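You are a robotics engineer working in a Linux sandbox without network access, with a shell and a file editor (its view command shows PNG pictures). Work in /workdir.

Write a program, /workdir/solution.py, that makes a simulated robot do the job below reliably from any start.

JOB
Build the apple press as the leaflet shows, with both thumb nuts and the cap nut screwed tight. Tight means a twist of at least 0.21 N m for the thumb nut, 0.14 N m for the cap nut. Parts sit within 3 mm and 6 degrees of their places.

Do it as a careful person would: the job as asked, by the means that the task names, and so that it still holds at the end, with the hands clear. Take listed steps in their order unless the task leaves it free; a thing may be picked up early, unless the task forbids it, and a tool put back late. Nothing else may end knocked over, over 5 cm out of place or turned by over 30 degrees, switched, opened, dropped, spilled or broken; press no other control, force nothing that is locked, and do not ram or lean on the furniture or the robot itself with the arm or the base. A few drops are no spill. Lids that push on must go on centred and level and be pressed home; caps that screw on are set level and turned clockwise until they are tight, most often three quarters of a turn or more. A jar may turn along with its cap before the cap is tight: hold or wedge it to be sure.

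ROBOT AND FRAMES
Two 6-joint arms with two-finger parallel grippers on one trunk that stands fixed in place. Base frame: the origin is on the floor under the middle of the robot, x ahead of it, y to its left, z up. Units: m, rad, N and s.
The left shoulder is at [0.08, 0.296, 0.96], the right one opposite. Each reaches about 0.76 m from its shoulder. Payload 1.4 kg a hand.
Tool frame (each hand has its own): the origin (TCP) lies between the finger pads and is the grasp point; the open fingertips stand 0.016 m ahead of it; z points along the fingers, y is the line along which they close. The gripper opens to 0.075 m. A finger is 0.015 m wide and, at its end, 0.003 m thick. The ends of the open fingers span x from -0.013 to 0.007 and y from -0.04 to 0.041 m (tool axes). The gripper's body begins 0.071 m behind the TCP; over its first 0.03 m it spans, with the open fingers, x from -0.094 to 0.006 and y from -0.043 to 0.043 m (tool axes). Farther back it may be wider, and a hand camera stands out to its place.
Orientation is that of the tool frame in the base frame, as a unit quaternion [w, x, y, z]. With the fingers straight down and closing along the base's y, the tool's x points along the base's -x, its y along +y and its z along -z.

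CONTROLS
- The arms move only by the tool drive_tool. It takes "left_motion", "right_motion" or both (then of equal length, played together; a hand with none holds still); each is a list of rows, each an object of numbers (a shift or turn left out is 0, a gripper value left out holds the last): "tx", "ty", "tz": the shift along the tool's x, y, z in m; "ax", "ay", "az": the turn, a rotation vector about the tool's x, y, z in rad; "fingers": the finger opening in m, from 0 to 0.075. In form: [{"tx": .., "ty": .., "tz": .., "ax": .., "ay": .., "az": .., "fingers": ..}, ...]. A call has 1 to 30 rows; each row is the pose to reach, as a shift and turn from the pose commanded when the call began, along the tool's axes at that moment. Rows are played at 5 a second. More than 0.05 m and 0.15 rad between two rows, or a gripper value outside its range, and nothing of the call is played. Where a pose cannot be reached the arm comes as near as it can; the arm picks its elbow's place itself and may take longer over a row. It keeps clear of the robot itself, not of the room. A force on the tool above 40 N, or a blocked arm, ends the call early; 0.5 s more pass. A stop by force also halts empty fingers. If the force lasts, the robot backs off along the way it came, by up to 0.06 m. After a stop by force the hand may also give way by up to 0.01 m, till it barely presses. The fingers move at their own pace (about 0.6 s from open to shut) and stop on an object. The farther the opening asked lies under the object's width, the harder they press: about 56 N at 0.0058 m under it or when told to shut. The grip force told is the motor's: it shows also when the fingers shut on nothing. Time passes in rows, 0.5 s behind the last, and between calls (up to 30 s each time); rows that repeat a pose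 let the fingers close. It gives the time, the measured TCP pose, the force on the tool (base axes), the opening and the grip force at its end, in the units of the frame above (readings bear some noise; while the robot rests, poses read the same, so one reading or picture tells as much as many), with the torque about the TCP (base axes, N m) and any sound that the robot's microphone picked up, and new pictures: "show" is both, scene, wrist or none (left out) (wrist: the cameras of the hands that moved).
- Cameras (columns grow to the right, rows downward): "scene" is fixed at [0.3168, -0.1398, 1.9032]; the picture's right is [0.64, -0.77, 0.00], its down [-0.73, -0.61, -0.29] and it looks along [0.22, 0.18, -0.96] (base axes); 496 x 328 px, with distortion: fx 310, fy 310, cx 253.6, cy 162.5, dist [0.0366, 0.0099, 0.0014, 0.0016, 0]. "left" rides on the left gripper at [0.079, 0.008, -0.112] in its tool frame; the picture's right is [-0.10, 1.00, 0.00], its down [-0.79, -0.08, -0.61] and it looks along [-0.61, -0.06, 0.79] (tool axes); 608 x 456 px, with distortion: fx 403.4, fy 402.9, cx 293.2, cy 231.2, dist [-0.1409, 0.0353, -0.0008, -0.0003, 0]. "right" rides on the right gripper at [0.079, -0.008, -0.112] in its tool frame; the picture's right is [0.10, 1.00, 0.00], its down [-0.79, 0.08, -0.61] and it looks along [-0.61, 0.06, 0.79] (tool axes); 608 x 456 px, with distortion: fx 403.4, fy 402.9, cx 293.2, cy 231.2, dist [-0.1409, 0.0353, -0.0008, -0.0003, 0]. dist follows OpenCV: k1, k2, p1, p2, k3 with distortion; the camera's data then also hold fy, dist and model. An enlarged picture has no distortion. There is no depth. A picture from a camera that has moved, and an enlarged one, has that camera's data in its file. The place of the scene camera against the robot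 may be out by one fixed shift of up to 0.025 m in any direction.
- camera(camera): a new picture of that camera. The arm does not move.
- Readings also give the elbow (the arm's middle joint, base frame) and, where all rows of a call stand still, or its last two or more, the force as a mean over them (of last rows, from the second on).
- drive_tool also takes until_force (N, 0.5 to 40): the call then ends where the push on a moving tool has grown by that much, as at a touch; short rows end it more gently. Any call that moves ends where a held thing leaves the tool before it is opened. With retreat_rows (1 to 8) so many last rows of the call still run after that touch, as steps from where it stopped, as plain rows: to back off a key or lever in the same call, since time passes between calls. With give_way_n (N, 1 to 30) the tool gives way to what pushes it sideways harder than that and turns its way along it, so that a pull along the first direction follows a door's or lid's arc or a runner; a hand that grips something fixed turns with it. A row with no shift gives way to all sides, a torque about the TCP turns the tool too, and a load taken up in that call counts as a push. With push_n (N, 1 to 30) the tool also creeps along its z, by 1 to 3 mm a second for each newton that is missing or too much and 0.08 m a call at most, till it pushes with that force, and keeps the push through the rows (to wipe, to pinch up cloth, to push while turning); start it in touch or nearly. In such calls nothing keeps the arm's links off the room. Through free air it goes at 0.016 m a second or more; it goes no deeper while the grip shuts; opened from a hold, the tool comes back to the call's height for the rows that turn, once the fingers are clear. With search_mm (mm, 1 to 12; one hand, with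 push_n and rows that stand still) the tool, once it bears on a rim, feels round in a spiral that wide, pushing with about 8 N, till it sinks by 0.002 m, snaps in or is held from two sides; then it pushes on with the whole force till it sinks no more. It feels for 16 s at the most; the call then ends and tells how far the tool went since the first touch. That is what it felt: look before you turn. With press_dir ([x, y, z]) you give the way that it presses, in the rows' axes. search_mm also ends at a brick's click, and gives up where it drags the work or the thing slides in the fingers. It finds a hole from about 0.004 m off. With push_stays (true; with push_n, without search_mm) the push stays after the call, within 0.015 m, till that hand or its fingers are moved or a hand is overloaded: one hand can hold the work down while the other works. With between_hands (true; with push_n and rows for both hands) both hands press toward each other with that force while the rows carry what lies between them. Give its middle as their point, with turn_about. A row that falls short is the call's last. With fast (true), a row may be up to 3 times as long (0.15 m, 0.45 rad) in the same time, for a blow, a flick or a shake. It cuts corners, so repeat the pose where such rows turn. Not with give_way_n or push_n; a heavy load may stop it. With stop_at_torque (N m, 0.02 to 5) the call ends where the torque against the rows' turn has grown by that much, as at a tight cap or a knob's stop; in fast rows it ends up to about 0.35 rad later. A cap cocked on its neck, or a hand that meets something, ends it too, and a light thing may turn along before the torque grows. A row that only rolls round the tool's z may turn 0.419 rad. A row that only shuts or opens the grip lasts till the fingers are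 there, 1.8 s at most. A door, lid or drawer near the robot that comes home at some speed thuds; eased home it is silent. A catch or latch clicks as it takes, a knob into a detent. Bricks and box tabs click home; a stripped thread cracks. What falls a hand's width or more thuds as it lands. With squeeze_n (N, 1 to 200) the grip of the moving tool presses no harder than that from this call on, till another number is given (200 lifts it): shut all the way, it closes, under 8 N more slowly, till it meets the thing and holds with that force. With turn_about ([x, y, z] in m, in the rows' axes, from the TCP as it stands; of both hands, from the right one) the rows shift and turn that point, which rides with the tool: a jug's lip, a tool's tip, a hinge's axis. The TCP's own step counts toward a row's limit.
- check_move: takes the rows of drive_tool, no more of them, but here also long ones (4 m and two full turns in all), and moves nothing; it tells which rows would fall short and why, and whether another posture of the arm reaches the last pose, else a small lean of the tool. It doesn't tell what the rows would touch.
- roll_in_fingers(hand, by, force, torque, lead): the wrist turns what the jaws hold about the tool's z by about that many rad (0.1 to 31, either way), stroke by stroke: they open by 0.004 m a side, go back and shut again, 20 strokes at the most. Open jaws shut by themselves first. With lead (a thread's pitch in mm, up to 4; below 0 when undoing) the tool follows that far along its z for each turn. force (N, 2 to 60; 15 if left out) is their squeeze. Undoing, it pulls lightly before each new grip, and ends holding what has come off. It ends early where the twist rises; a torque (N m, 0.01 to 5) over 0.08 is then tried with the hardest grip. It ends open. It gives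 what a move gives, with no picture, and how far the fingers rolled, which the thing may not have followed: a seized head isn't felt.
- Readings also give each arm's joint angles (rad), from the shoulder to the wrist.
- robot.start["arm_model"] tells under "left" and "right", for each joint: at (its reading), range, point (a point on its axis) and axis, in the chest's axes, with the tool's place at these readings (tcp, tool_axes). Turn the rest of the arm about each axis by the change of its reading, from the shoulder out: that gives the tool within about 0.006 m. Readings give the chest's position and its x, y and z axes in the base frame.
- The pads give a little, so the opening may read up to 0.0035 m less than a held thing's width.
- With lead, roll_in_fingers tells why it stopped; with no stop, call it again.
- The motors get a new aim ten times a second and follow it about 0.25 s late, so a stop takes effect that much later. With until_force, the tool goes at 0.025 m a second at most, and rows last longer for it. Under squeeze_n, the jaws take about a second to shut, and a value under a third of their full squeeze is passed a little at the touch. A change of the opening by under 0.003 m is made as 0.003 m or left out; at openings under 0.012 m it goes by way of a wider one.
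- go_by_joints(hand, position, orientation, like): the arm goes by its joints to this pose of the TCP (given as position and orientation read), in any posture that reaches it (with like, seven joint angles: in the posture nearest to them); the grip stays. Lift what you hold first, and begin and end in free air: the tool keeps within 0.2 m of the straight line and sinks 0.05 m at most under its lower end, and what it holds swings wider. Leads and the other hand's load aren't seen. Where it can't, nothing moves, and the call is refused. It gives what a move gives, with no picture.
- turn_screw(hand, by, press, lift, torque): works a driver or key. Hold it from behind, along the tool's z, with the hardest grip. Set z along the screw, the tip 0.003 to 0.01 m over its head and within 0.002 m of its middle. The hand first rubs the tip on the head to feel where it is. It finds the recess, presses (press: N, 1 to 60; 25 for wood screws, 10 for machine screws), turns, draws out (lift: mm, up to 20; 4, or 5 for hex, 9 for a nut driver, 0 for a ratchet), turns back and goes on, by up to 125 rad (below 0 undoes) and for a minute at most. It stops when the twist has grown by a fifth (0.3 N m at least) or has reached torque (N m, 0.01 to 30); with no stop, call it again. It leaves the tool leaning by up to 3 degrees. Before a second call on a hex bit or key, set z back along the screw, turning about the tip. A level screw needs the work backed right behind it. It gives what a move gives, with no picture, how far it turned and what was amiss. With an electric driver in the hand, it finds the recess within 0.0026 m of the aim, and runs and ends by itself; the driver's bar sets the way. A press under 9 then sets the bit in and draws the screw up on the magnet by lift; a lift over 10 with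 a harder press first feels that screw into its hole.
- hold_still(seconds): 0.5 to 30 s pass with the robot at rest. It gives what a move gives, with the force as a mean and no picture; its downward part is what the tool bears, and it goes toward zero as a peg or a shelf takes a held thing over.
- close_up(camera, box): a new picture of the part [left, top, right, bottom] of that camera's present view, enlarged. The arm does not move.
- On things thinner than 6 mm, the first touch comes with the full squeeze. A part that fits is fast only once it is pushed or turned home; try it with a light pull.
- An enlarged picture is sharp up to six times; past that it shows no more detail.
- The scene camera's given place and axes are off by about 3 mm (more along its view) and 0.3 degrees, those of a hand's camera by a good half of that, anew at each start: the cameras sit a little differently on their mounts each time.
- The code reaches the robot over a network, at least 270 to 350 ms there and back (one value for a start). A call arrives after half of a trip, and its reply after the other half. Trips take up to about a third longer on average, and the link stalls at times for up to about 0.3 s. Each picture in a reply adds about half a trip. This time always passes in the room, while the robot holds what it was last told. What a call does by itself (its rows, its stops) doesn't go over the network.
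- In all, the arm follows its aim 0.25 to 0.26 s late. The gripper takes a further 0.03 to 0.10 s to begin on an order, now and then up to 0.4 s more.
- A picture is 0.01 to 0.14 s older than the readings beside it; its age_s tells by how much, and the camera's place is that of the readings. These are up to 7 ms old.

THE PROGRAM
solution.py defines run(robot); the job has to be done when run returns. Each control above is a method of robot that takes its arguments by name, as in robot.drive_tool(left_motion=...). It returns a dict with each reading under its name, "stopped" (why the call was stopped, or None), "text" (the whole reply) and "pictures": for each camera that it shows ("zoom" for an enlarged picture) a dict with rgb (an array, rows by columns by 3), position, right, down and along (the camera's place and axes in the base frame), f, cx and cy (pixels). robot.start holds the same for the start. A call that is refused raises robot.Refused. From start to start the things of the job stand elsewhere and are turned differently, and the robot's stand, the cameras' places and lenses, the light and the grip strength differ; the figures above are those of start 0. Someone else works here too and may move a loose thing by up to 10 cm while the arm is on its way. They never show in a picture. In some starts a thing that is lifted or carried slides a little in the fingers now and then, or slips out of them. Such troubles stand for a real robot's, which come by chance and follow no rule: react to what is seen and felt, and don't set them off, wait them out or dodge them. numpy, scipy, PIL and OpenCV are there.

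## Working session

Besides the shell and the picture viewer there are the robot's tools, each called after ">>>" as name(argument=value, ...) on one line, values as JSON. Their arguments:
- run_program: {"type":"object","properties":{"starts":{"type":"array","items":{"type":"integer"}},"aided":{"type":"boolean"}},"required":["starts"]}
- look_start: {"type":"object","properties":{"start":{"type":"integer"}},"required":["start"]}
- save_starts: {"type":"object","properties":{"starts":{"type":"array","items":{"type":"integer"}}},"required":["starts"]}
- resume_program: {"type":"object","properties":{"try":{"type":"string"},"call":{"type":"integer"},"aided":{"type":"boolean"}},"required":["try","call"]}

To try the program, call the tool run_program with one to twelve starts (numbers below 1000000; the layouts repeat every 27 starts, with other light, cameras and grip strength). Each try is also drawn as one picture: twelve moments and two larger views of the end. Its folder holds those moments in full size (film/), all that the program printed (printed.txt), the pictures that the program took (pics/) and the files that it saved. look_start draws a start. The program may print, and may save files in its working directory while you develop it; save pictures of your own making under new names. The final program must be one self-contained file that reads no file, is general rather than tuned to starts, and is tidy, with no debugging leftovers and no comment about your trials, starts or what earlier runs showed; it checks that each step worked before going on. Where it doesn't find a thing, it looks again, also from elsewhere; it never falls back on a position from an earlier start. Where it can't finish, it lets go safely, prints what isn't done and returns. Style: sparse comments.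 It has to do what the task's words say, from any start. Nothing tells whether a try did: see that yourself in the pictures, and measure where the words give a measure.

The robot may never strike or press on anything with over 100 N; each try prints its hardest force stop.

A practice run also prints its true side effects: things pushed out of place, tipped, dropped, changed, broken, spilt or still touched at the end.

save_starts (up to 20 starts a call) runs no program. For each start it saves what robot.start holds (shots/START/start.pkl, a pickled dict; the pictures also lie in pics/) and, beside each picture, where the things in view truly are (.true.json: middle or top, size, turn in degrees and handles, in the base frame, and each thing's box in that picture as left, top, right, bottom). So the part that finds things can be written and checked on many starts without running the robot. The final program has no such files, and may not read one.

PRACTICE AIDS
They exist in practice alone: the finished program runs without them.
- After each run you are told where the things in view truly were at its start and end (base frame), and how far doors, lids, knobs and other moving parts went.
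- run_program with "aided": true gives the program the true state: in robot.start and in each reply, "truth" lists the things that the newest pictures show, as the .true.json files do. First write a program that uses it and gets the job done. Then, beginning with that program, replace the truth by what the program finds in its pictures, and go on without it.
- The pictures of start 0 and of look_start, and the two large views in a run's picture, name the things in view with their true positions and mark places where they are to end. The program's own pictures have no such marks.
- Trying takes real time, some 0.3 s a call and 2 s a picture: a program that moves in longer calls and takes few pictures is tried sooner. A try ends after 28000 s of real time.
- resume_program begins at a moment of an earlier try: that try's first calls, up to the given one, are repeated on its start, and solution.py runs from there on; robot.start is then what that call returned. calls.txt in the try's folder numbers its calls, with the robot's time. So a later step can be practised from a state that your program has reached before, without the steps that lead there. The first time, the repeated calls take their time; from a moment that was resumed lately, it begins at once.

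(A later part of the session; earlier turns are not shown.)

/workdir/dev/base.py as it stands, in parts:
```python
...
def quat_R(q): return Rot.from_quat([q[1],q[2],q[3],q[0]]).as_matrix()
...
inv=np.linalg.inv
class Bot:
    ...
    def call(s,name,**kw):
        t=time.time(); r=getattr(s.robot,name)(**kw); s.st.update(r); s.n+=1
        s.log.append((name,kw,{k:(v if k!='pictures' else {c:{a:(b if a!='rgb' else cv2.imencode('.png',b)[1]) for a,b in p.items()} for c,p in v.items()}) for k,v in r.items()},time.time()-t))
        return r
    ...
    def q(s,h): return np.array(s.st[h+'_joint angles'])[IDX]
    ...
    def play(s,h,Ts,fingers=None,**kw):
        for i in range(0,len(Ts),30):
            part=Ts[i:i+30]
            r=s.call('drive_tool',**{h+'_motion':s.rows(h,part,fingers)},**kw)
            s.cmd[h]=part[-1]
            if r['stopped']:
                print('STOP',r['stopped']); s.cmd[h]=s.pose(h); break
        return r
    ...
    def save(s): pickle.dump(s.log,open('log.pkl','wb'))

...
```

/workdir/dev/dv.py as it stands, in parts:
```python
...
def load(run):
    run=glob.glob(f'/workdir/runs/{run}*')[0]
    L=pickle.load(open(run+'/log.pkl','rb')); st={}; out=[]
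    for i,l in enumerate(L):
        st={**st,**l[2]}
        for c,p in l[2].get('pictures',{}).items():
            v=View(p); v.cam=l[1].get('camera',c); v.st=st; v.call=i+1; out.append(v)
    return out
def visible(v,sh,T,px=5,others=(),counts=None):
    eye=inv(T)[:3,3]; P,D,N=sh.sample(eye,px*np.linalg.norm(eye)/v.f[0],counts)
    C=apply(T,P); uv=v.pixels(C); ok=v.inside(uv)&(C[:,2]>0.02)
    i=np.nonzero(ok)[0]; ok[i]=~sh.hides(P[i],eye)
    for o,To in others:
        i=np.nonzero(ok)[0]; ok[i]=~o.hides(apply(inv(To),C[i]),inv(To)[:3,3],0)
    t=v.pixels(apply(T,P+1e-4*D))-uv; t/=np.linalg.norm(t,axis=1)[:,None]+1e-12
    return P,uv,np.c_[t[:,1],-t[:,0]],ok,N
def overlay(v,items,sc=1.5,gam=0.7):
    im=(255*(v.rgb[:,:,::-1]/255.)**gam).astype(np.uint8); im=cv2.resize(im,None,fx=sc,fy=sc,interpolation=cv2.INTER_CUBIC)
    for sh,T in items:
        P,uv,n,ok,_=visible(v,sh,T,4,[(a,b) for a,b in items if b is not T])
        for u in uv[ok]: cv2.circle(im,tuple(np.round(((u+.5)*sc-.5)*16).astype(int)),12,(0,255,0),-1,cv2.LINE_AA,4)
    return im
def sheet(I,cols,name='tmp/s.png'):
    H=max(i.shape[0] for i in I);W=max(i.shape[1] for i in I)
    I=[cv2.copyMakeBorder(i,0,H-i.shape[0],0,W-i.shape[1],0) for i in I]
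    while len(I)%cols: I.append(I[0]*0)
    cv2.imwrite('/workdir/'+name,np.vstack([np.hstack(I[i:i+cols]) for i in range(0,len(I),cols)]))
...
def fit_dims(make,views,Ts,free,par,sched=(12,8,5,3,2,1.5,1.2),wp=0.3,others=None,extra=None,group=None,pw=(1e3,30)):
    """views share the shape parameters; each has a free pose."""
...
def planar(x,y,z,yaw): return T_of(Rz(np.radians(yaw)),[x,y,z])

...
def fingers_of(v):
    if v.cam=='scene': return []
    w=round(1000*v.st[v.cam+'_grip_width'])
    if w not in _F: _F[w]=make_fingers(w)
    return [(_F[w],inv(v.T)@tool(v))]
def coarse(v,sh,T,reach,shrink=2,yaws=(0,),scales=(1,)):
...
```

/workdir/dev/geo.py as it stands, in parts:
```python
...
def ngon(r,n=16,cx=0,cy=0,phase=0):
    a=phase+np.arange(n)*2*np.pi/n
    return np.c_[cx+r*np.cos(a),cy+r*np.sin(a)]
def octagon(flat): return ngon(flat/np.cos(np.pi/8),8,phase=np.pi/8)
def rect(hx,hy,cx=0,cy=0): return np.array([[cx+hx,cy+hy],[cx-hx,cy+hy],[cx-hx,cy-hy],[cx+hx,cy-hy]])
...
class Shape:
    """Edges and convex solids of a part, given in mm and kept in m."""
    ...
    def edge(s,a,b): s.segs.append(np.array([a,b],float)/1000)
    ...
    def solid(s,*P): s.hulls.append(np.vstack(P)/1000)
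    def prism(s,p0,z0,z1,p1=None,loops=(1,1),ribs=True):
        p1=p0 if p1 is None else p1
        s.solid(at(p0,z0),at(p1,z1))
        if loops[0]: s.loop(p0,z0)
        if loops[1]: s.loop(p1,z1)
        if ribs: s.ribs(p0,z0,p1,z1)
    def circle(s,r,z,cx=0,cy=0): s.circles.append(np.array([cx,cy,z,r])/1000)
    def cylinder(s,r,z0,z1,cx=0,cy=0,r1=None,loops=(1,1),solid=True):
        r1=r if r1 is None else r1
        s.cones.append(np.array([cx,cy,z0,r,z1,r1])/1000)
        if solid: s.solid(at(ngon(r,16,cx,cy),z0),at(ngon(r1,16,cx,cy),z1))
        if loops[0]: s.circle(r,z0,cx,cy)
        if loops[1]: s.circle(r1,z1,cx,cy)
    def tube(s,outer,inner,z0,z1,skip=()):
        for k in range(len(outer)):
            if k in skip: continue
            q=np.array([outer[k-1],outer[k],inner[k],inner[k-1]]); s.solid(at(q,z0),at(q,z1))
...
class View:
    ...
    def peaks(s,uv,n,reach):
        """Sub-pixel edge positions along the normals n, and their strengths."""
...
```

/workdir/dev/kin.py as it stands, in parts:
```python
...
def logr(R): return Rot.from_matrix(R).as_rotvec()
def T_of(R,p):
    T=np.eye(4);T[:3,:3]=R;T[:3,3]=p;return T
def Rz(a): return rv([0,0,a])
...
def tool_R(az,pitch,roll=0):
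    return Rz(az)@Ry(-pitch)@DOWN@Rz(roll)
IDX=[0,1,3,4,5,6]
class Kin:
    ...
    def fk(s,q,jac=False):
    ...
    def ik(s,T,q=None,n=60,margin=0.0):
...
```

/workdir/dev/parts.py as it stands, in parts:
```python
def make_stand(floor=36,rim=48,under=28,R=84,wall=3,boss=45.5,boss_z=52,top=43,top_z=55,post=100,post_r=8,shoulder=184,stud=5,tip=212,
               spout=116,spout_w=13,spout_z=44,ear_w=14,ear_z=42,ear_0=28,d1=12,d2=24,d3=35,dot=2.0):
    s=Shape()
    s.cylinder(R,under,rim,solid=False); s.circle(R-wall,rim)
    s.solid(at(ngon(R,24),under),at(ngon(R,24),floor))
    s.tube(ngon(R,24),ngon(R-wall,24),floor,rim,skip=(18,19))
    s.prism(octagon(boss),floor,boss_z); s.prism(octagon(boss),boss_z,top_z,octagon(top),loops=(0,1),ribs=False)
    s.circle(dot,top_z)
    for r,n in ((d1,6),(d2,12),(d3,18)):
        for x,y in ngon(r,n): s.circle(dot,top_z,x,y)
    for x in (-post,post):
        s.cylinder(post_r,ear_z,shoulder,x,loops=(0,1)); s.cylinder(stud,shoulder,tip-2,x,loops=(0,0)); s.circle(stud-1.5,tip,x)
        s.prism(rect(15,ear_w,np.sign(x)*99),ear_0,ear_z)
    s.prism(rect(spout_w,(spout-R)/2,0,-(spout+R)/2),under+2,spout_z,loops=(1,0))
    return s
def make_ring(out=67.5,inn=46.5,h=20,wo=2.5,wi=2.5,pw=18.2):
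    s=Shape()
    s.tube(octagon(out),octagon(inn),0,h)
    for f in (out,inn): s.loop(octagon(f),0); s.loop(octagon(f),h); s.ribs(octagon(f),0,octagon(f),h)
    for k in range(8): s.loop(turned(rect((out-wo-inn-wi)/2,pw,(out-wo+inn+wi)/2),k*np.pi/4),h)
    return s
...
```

View /workdir/tmp/s.png

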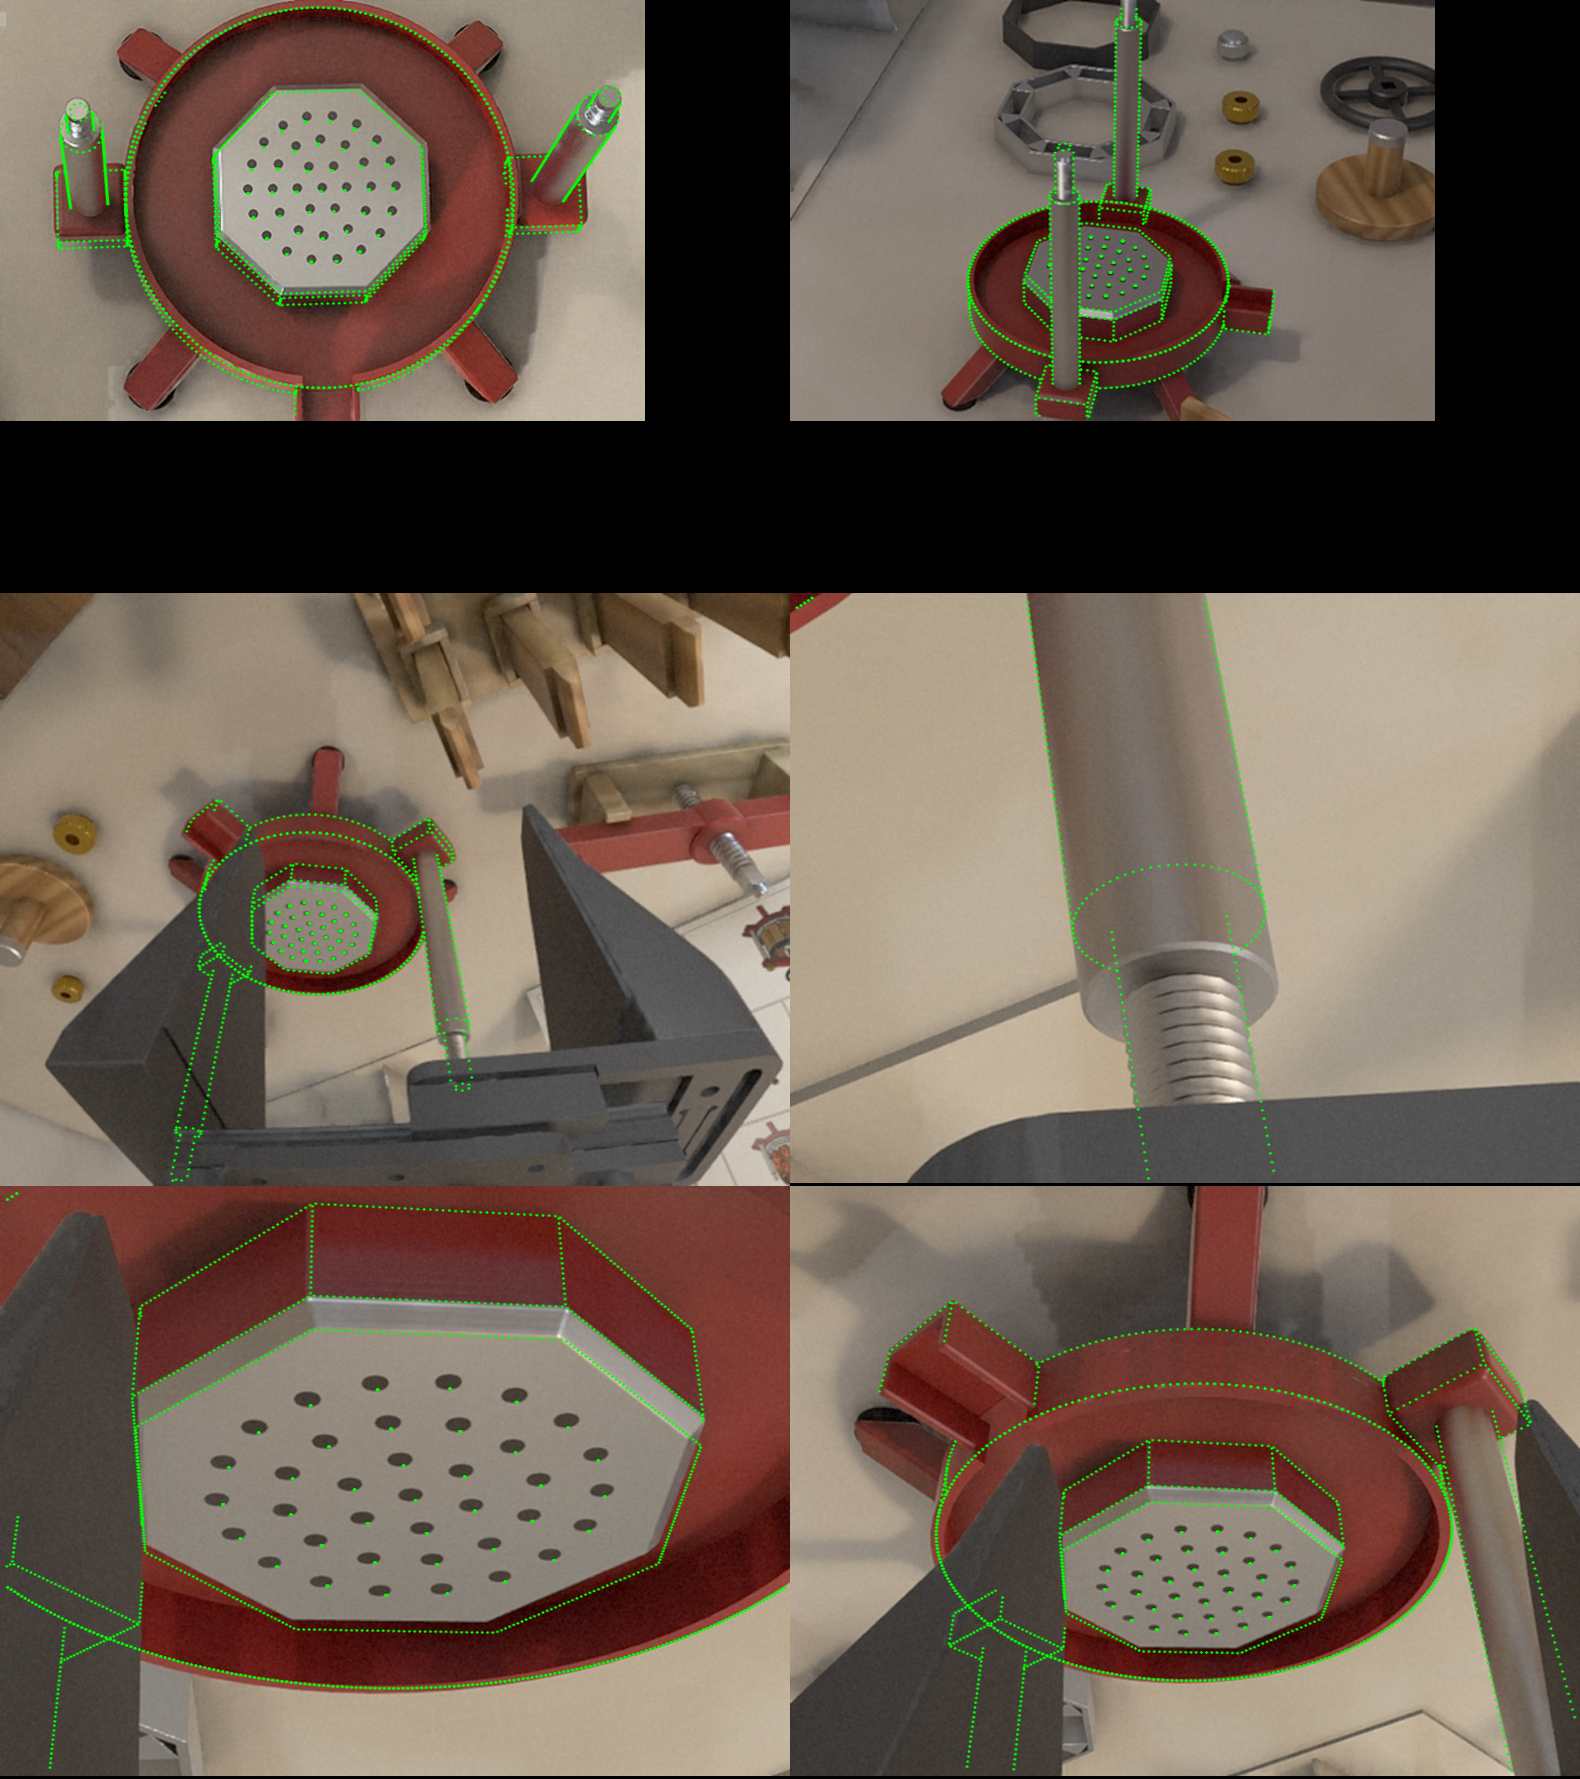

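```bash
cd /workdir; cat > tmp/f2.py <<'E'
exec(open('/workdir/dev/dv.py').read())
d=pickle.load(open('shots/0/start.pkl','rb'))
L=pickle.load(open('runs/007_start0/log.pkl','rb'))
for h in ('left','right'):
    K=Kin(d['arm_model'][h],np.array(d['chest position']))
    for l in L:
        if l[0]=='drive_tool' and h+'_motion' in l[1]:
            r=l[2]; T=K.fk(np.array(r[h+'_joint angles'])[IDX]); print(h,(T[:3,3]-r[h+'_position'])*1000,np.degrees(logr(T[:3,:3]@quat_R(r[h+'_orientation']).T)))
E
python3 tmp/f2.py
cat > tmp/p1.py <<'E'
def run(robot):
    b=Bot(robot)
    tr={t['name']:np.array(t['centre']) for t in robot.start['truth']}
    S=tr['press stand']*[1,1,0]+[0.014,0,0.82]
    rng=np.random.default_rng(1)
    try:
        for h,sg in (('left',1),('right',-1)):
            poses=[]
            while len(poses)<22:
                az=rng.uniform(-75,20)*sg; pitch=rng.uniform(-5,40); roll=rng.uniform(-90,90); d=rng.uniform(.24,.38)
                R=tool_R(*np.radians([az,pitch,roll])); a=np.radians(rng.uniform(20,28))
                p=S-R@(np.array([.079,0,-.112])+d*np.array([-np.sin(a),0,np.cos(a)]))
                T=T_of(R,p); q,e=b.kin[h].ik(T,margin=0.08)
                low=min(p[2],(p+R@[.08,0,-.112])[2],(p+R@[-.09,0,-.06])[2])
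                near=np.hypot(p[0]-S[0],p[1]-S[1])
                if e<1e-4 and low>(1.0 if near<0.2 else 0.93) and p[0]>0.25 and p[1]*sg>-0.03: poses.append((q,T))
            q0=b.q(h); qs=q0
            while poses:
                k=int(np.argmin([np.abs(q-q0).sum() for q,T in poses])); q,T=poses.pop(k)
                n=int(np.abs(q-q0).sum()/0.14)+1
                b.play(h,[b.kin[h].fk(q0+(q-q0)*i/n) for i in range(1,n+1)]+[T]); q0=q
                b.log[-1][2]['qcmd']=q
                b.call('camera',camera=h)
            n=int(np.abs(qs-q0).sum()/0.14)+1
            b.play(h,[b.kin[h].fk(q0+(qs-q0)*i/n) for i in range(1,n+1)])
    finally:
        b.save()
E
cat dev/kin.py dev/base.py tmp/p1.py > solution.py
```

```text
left [0.1215 0.1379 0.1053] [ 0.0349 -0.034  -0.0535]
left [-0.0069 -0.0797  0.6515] [ 0.0187 -0.0705 -0.1078]
left [ 0.2574 -0.2606  0.0572] [-0.0376  0.0263 -0.0512]
left [-0.2928 -0.455   0.4806] [-0.0218  0.0292 -0.0836]
left [-0.3601 -0.4196  0.2675] [ 0.0383 -0.0235 -0.0219]
left [0.1747 0.1049 0.5579] [ 0.0289 -0.0796  0.0433]
left [ 0.0144 -0.3966  0.34  ] [-0.0746 -0.0138  0.0863]
left [0.605  0.294  0.5384] [-0.0567 -0.0748  0.0721]
right [0.0273 0.6318 0.6502] [ 0.1756 -0.0675  0.0617]
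right [ 0.0107 -0.0503  0.3969] [-0.0647 -0.0189 -0.0554]
right [-0.1657  0.1462 -0.5467] [0.0514 0.1001 0.0332]
right [-0.2582  0.1307 -0.6575] [ 0.029   0.0944 -0.0787]
right [-0.2436  0.0688 -0.2682] [-0.047   0.1025 -0.0459]
right [-0.4215 -0.4624  0.0683] [-0.0137  0.1669 -0.0721]
```

>>> run_program(starts=[0,7,16,25], aided=true)

```text
start 0: the program ran to its end; ended at 197 s after 90 calls; force stops 0; side effects: none; picture: runs/009_start0/film.png
truly, at the start (base frame, m): press stand middle [0.566, 0.017, 0.846], turned -90.0 degrees; socket ring middle [0.656, -0.206, 0.75], turned -86.0 degrees; oak stave middle [0.45, 0.342, 0.805], turned -102.0 degrees; oak stave middle [0.518, 0.328, 0.805], turned -102.0 degrees; oak stave middle [0.44, 0.293, 0.805], turned -102.0 degrees; oak stave middle [0.508, 0.279, 0.805], turned -102.0 degrees; oak stave middle [0.498, 0.23, 0.805], turned -102.0 degrees; oak stave middle [0.43, 0.244, 0.805], turned -102.0 degrees; oak stave middle [0.42, 0.195, 0.805], turned -102.0 degrees; oak stave middle [0.488, 0.181, 0.805], turned -102.0 degrees; basket hoop middle [0.729, -0.4, 0.753], turned -85.0 degrees; pressing plate middle [0.449, -0.183, 0.774], turned -94.0 degrees; press beam middle [0.665, 0.283, 0.808], turned -116.0 degrees; hand wheel middle [0.438, -0.387, 0.747], turned -75.0 degrees; thumb nut middle [0.431, -0.091, 0.748], turned -86.0 degrees; thumb nut middle [0.533, -0.271, 0.748], turned -58.0 degrees
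truly, at the end (base frame, m): press stand middle [0.566, 0.017, 0.846], turned -90.0 degrees; socket ring middle [0.656, -0.206, 0.75], turned -86.0 degrees; oak stave middle [0.45, 0.342, 0.805], turned -102.0 degrees; oak stave middle [0.518, 0.328, 0.805], turned -102.0 degrees; oak stave middle [0.44, 0.293, 0.805], turned -102.0 degrees; oak stave middle [0.508, 0.279, 0.805], turned -102.0 degrees; oak stave middle [0.498, 0.23, 0.805], turned -102.0 degrees; oak stave middle [0.43, 0.244, 0.805], turned -102.0 degrees; oak stave middle [0.42, 0.195, 0.805], turned -102.0 degrees; oak stave middle [0.488, 0.181, 0.805], turned -102.0 degrees; basket hoop middle [0.729, -0.4, 0.753], turned -85.0 degrees; pressing plate middle [0.449, -0.183, 0.774], turned -94.0 degrees; press beam middle [0.665, 0.283, 0.808], turned -116.0 degrees; hand wheel middle [0.438, -0.387, 0.747], turned -75.0 degrees; thumb nut middle [0.431, -0.091, 0.748], turned -86.0 degrees; thumb nut middle [0.533, -0.271, 0.748], turned -58.0 degrees

start 7: the program ran to its end; ended at 226 s after 92 calls; force stops 0; side effects: none; picture: runs/009_start7/film.png
truly, at the start (base frame, m): press stand middle [0.603, -0.019, 0.846], turned -90.0 degrees; socket ring middle [0.667, -0.221, 0.75], turned -90.0 degrees; oak stave middle [0.448, 0.339, 0.805], turned -91.0 degrees; oak stave middle [0.518, 0.338, 0.805], turned -91.0 degrees; oak stave middle [0.447, 0.289, 0.805], turned -91.0 degrees; oak stave middle [0.517, 0.288, 0.805], turned -91.0 degrees; oak stave middle [0.516, 0.238, 0.805], turned -91.0 degrees; oak stave middle [0.446, 0.239, 0.805], turned -91.0 degrees; oak stave middle [0.445, 0.189, 0.805], turned -91.0 degrees; oak stave middle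 [0.515, 0.188, 0.805], turned -91.0 degrees; basket hoop middle [0.689, -0.433, 0.753], turned -134.0 degrees; pressing plate middle [0.42, -0.169, 0.774], turned -104.0 degrees; press beam middle [0.672, 0.259, 0.808], turned -121.0 degrees; hand wheel middle [0.442, -0.361, 0.747], turned -75.0 degrees; thumb nut middle [0.555, -0.214, 0.748], turned -88.0 degrees; thumb nut middle [0.553, -0.287, 0.748], turned -97.0 degrees
truly, at the end (base frame, m): press stand middle [0.603, -0.019, 0.846], turned -90.0 degrees; socket ring middle [0.667, -0.221, 0.75], turned -90.0 degrees; oak stave middle [0.448, 0.339, 0.805], turned -91.0 degrees; oak stave middle [0.518, 0.338, 0.805], turned -91.0 degrees; oak stave middle [0.447, 0.289, 0.805], turned -91.0 degrees; oak stave middle [0.517, 0.288, 0.805], turned -91.0 degrees; oak stave middle [0.516, 0.238, 0.805], turned -91.0 degrees; oak stave middle [0.446, 0.239, 0.805], turned -91.0 degrees; oak stave middle [0.445, 0.189, 0.805], turned -91.0 degrees; oak stave middle [0.515, 0.188, 0.805], turned -91.0 degrees; basket hoop middle [0.689, -0.433, 0.753], turned -134.0 degrees; pressing plate middle [0.42, -0.169, 0.774], turned -104.0 degrees; press beam middle [0.672, 0.259, 0.808], turned -121.0 degrees; hand wheel middle [0.442, -0.361, 0.747], turned -75.0 degrees; thumb nut middle [0.555, -0.214, 0.748], turned -88.0 degrees; thumb nut middle [0.553, -0.287, 0.748], turned -97.0 degrees

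start 16: the program ran to its end; ended at 213 s after 90 calls; force stops 0; side effects: none; picture: runs/009_start16/film.png
truly, at the start (base frame, m): press stand middle [0.563, -0.041, 0.846], turned -81.0 degrees; socket ring middle [0.655, -0.299, 0.75], turned -82.0 degrees; oak stave middle [0.471, 0.349, 0.805], turned -98.0 degrees; oak stave middle [0.541, 0.34, 0.805], turned -98.0 degrees; oak stave middle [0.465, 0.299, 0.805], turned -98.0 degrees; oak stave middle [0.534, 0.29, 0.805], turned -98.0 degrees; oak stave middle [0.527, 0.241, 0.805], turned -98.0 degrees; oak stave middle [0.458, 0.25, 0.805], turned -98.0 degrees; oak stave middle [0.451, 0.2, 0.805], turned -98.0 degrees; oak stave middle [0.521, 0.191, 0.805], turned -98.0 degrees; basket hoop middle [0.742, -0.474, 0.753], turned -97.0 degrees; pressing plate middle [0.438, -0.25, 0.774], turned -84.0 degrees; press beam middle [0.646, 0.254, 0.808], turned -93.0 degrees; hand wheel middle [0.438, -0.393, 0.747], turned -74.0 degrees; thumb nut middle [0.536, -0.238, 0.748], turned -93.0 degrees; thumb nut middle [0.528, -0.285, 0.748], turned -98.0 degrees
truly, at the end (base frame, m): press stand middle [0.563, -0.041, 0.846], turned -81.0 degrees; socket ring middle [0.655, -0.299, 0.75], turned -82.0 degrees; oak stave middle [0.471, 0.349, 0.805], turned -98.0 degrees; oak stave middle [0.541, 0.34, 0.805], turned -98.0 degrees; oak stave middle [0.465, 0.299, 0.805], turned -98.0 degrees; oak stave middle [0.534, 0.29, 0.805], turned -98.0 degrees; oak stave middle [0.527, 0.241, 0.805], turned -98.0 degrees; oak stave middle [0.458, 0.25, 0.805], turned -98.0 degrees; oak stave middle [0.451, 0.2, 0.805], turned -98.0 degrees; oak stave middle [0.521, 0.191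, 0.805], turned -98.0 degrees; basket hoop middle [0.742, -0.474, 0.753], turned -97.0 degrees; pressing plate middle [0.438, -0.25, 0.774], turned -84.0 degrees; press beam middle [0.646, 0.254, 0.808], turned -93.0 degrees; hand wheel middle [0.438, -0.393, 0.747], turned -74.0 degrees; thumb nut middle [0.536, -0.238, 0.748], turned -93.0 degrees; thumb nut middle [0.528, -0.285, 0.748], turned -98.0 degrees

start 25: the program ran to its end; ended at 227 s after 90 calls; force stops 0; side effects: none; picture: runs/009_start25/film.png
truly, at the start (base frame, m): press stand middle [0.578, -0.012, 0.846], turned -95.0 degrees; socket ring middle [0.687, -0.242, 0.75], turned -94.0 degrees; oak stave middle [0.403, 0.368, 0.805], turned -93.0 degrees; oak stave middle [0.472, 0.364, 0.805], turned -93.0 degrees; oak stave middle [0.4, 0.318, 0.805], turned -93.0 degrees; oak stave middle [0.47, 0.315, 0.805], turned -93.0 degrees; oak stave middle [0.468, 0.265, 0.805], turned -93.0 degrees; oak stave middle [0.398, 0.268, 0.805], turned -93.0 degrees; oak stave middle [0.396, 0.218, 0.805], turned -93.0 degrees; oak stave middle [0.466, 0.215, 0.805], turned -93.0 degrees; basket hoop middle [0.685, -0.431, 0.753], turned -125.0 degrees; pressing plate middle [0.417, -0.214, 0.774], turned -77.0 degrees; press beam middle [0.632, 0.246, 0.808], turned -78.0 degrees; hand wheel middle [0.446, -0.361, 0.747], turned -80.0 degrees; thumb nut middle [0.532, -0.193, 0.748], turned -73.0 degrees; thumb nut middle [0.546, -0.289, 0.748], turned -71.0 degrees
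truly, at the end (base frame, m): press stand middle [0.578, -0.012, 0.846], turned -95.0 degrees; socket ring middle [0.687, -0.242, 0.75], turned -94.0 degrees; oak stave middle [0.403, 0.368, 0.805], turned -93.0 degrees; oak stave middle [0.472, 0.364, 0.805], turned -93.0 degrees; oak stave middle [0.4, 0.318, 0.805], turned -93.0 degrees; oak stave middle [0.47, 0.315, 0.805], turned -93.0 degrees; oak stave middle [0.468, 0.265, 0.805], turned -93.0 degrees; oak stave middle [0.398, 0.268, 0.805], turned -93.0 degrees; oak stave middle [0.396, 0.218, 0.805], turned -93.0 degrees; oak stave middle [0.466, 0.215, 0.805], turned -93.0 degrees; basket hoop middle [0.685, -0.431, 0.753], turned -125.0 degrees; pressing plate middle [0.417, -0.214, 0.774], turned -77.0 degrees; press beam middle [0.632, 0.246, 0.808], turned -78.0 degrees; hand wheel middle [0.446, -0.361, 0.747], turned -80.0 degrees; thumb nut middle [0.532, -0.193, 0.748], turned -73.0 degrees; thumb nut middle [0.546, -0.289, 0.748], turned -71.0 degrees
```

```bash
cd /workdir; ls -la --time-style=full-iso runs/009*/log.pkl runs/009*/solution.py
```

```text
-rw-r--r-- 1 agent agent 18661091 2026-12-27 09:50:03.692300254 +0000 runs/009_start0/log.pkl
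-rw-r--r-- 1 agent agent     5703 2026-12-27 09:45:03.841970732 +0000 runs/009_start0/solution.py
-rw-r--r-- 1 agent agent 19179665 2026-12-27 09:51:00.076302197 +0000 runs/009_start16/log.pkl
-rw-r--r-- 1 agent agent     5703 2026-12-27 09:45:04.974025753 +0000 runs/009_start16/solution.py
-rw-r--r-- 1 agent agent 16503723 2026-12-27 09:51:15.232302719 +0000 runs/009_start25/log.pkl
-rw-r--r-- 1 agent agent     5703 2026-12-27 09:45:01.425296442 +0000 runs/009_start25/solution.py
-rw-r--r-- 1 agent agent 18731615 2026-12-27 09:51:51.852303981 +0000 runs/009_start7/log.pkl
-rw-r--r-- 1 agent agent     5703 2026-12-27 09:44:59.864594406 +0000 runs/009_start7/solution.py
```

```bash
cd /workdir; python3 - <<'E'
s=open('dev/parts.py').read()
a=s.index('def make_stand'); b=s.index('def make_ring')
s=s[:a]+'''def make_stand(floor=32.5,rim=46.5,under=26,R=84.2,Ri=81,boss=45.2,boss_z=50,top=43.2,top_z=54,post=100,post_r=8,shoulder=185,stud=5,tip=212,
               spout=113,spout_w=13.4,spout_z=40,ear_w=15,ear_z=40,ear_0=26,ear_x=114,d1=10.6,d2=21.2,d3=31.8,dot=2.1,leg_w=8,leg_r=103,leg_z=10,leg_z0=26):
    s=Shape()
    s.cylinder(R,under,rim,solid=False); s.circle(Ri,rim)
    s.solid(at(ngon(R,24),under),at(ngon(R,24),floor))
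    s.tube(ngon(R,24),ngon(Ri,24),floor,rim,skip=(18,19))
    s.prism(octagon(boss),floor,boss_z); s.prism(octagon(boss),boss_z,top_z,octagon(top),loops=(0,1),ribs=False)
    s.circle(dot,top_z)
    for r,n in ((d1,6),(d2,12),(d3,18)):
        for x,y in ngon(r,n): s.circle(dot,top_z,x,y)
    for x in (-post,post):
        s.cylinder(post_r,ear_z,shoulder,x,loops=(0,1)); s.cylinder(stud,shoulder,tip-2,x,loops=(0,0)); s.circle(stud-1.2,tip,x)
        s.prism(rect((ear_x-R)/2,ear_w,np.sign(x)*(ear_x+R)/2),ear_0,ear_z)
    s.prism(rect(spout_w,(spout-R)/2,0,-(spout+R)/2),under,spout_z,loops=(1,0))
    for k in range(4):
        leg=np.array([[80,-leg_w,leg_z0],[leg_r,-leg_w,leg_z],[leg_r,leg_w,leg_z],[80,leg_w,leg_z0]])@Rz((k+.5)*np.pi/2).T
        for i in range(3): s.edge(leg[i],leg[i+1])
        s.solid(leg,leg-[0,0,9])
    return s
'''+s[b:]
open('dev/parts.py','w').write(s)
E
cat > tmp/f1.py <<'E'
exec(open('/workdir/dev/dv.py').read())
S={0:(0.566,0.017,-90),7:(0.603,-0.019,-90),16:(0.563,-0.041,-81),25:(0.578,-0.012,-95)}
sh=make_stand(); out={}
for s in (0,7):
    V=load(f'009_start{s}'); x,y,a=S[s]; W=planar(x,y,.74,a)@planar(0,0.014,0,0); Ts=[]
    for v in V:
        T=coarse(v,sh,inv(v.T)@W,80,2,scales=(.9,.95,1,1.05))
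        _,(T,)=fit_dims(lambda:sh,[v],[T],[],{},sched=(5,4,3,2,1.5,1.2,1),others=[fingers_of(v)])
        P,uv,n,ok,_=visible(v,sh,T,5,fingers_of(v)); a_,b_=v.peaks(uv[ok],n[ok],3)
        Ts.append((T,((np.abs(a_)<1.2)&(b_>3)).any(1).mean()))
    print([round(t[1],2) for t in Ts]); out[s]=Ts
pickle.dump(out,open('tmp/poses.pkl','wb'))
E
time python3 tmp/f1.py
```

```text
[np.float64(0.87), np.float64(0.82), np.float64(0.83), np.float64(0.8), np.float64(0.82), np.float64(0.88), np.float64(0.87), np.float64(0.88), np.float64(0.84), np.float64(0.84), np.float64(0.82), np.float64(0.86), np.float64(0.86), np.float64(0.87), np.float64(0.86), np.float64(0.84), np.float64(0.84), np.float64(0.83), np.float64(0.86), np.float64(0.84), np.float64(0.82), np.float64(0.81), np.float64(0.87), np.float64(0.87), np.float64(0.85), np.float64(0.82), np.float64(0.84), np.float64(0.85), np.float64(0.85), np.float64(0.86), np.float64(0.87), np.float64(0.87), np.float64(0.87), np.float64(0.86), np.float64(0.85), np.float64(0.87), np.float64(0.88), np.float64(0.86), np.float64(0.86), np.float64(0.86), np.float64(0.86), np.float64(0.87), np.float64(0.85), np.float64(0.87)]
[np.float64(0.81), np.float64(0.82), np.float64(0.8), np.float64(0.81), np.float64(0.78), np.float64(0.81), np.float64(0.82), np.float64(0.82), np.float64(0.85), np.float64(0.85), np.float64(0.82), np.float64(0.85), np.float64(0.8), np.float64(0.8), np.float64(0.82), np.float64(0.84), np.float64(0.81), np.float64(0.86), np.float64(0.86), np.float64(0.84), np.float64(0.82), np.float64(0.82), np.float64(0.82), np.float64(0.81), np.float64(0.81), np.float64(0.81), np.float64(0.8), np.float64(0.83), np.float64(0.83), np.float64(0.83), np.float64(0.8), np.float64(0.79), np.float64(0.83), np.float64(0.8), np.float64(0.8), np.float64(0.81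), np.float64(0.81), np.float64(0.81), np.float64(0.83), np.float64(0.84), np.float64(0.79), np.float64(0.81), np.float64(0.78), np.float64(0.78)]
real	0m32.115s
user	0m31.215s
sys	0m1.016s
```

```bash
cd /workdir; cat > tmp/f1.py <<'E'
exec(open('/workdir/dev/dv.py').read())
out=pickle.load(open('tmp/poses.pkl','rb'))
V=load('009_start0')[::2]+load('009_start7')[1::3]; Ts=[t[0] for t in out[0][::2]+out[7][1::3]]
C=load('007'); B=load('008_start12'); sh=make_stand(); G=list(range(len(V)))
W=planar(0.566+.014,0.017,0.74,-90)
for k,zs in ((11,(12,13)),(14,(15,16))):
    v=C[k]; T=coarse(v,sh,inv(v.T)@W,80,2,scales=(.9,.95,1,1.05)); _,(T,)=fit_dims(lambda:sh,[v],[T],[],{},sched=(5,4,3,2,1.5,1.2,1),others=[fingers_of(v)])
    for j in (k,)+zs: V.append(C[j]); G.append(len(Ts))
    Ts.append(T)
for v in B[:3]:
    T=coarse(B[0],sh,inv(v.T)@planar(0.586+.014,0.003,0.74,-89),40,1,scales=(1,1.01,1.02)); _,(T,)=fit_dims(lambda:sh,[B[0]],[T],[],{},sched=(3,2,1.5,1.2,1))
    V.append(v); G.append(len(Ts)); Ts.append(T)
O=[fingers_of(v) for v in V]
free='rim under R Ri boss boss_z top top_z post_r shoulder stud tip spout spout_w spout_z ear_w ear_z ear_0 ear_x d1 d2 d3 dot floor leg_w leg_r leg_z leg_z0'.split()
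par,Ts=fit_dims(make_stand,V,Ts,free,{},sched=(2,1.5,1.2,1,1,.8,.8),others=O,wp=1,group=G)
sh=make_stand(**par)
sheet([overlay(V[i],[(sh,Ts[G[i]])]+O[i][:0],1.2) for i in (3,-7,-5,-4,-2,-1)],2)
E
time python3 tmp/f1.py
```

```text
rim=47.75(0.30) under=27.28(0.30) R=85.00(0.02) Ri=84.97(0.02) boss=46.11(0.02) boss_z=51.72(0.30) top=43.50(0.01) top_z=55.52(0.30) post_r=8.08(0.01) shoulder=180.60(0.31) stud=4.89(0.02) tip=207.96(0.31) spout=113.19(0.05) spout_w=13.10(0.05) spout_z=40.00(1.00) ear_w=15.73(0.03) ear_z=41.75(0.30) ear_0=27.82(0.31) ear_x=114.90(0.04) d1=10.65(0.02) d2=21.21(0.02) d3=31.78(0.02) dot=1.84(0.01) floor=33.98(0.30) leg_w=8.39(0.03) leg_r=102.78(0.11) leg_z=8.20(0.33) leg_z0=25.41(0.34) inl 0.74
real	1m26.408s
user	1m33.443s
sys	0m4.061s
```

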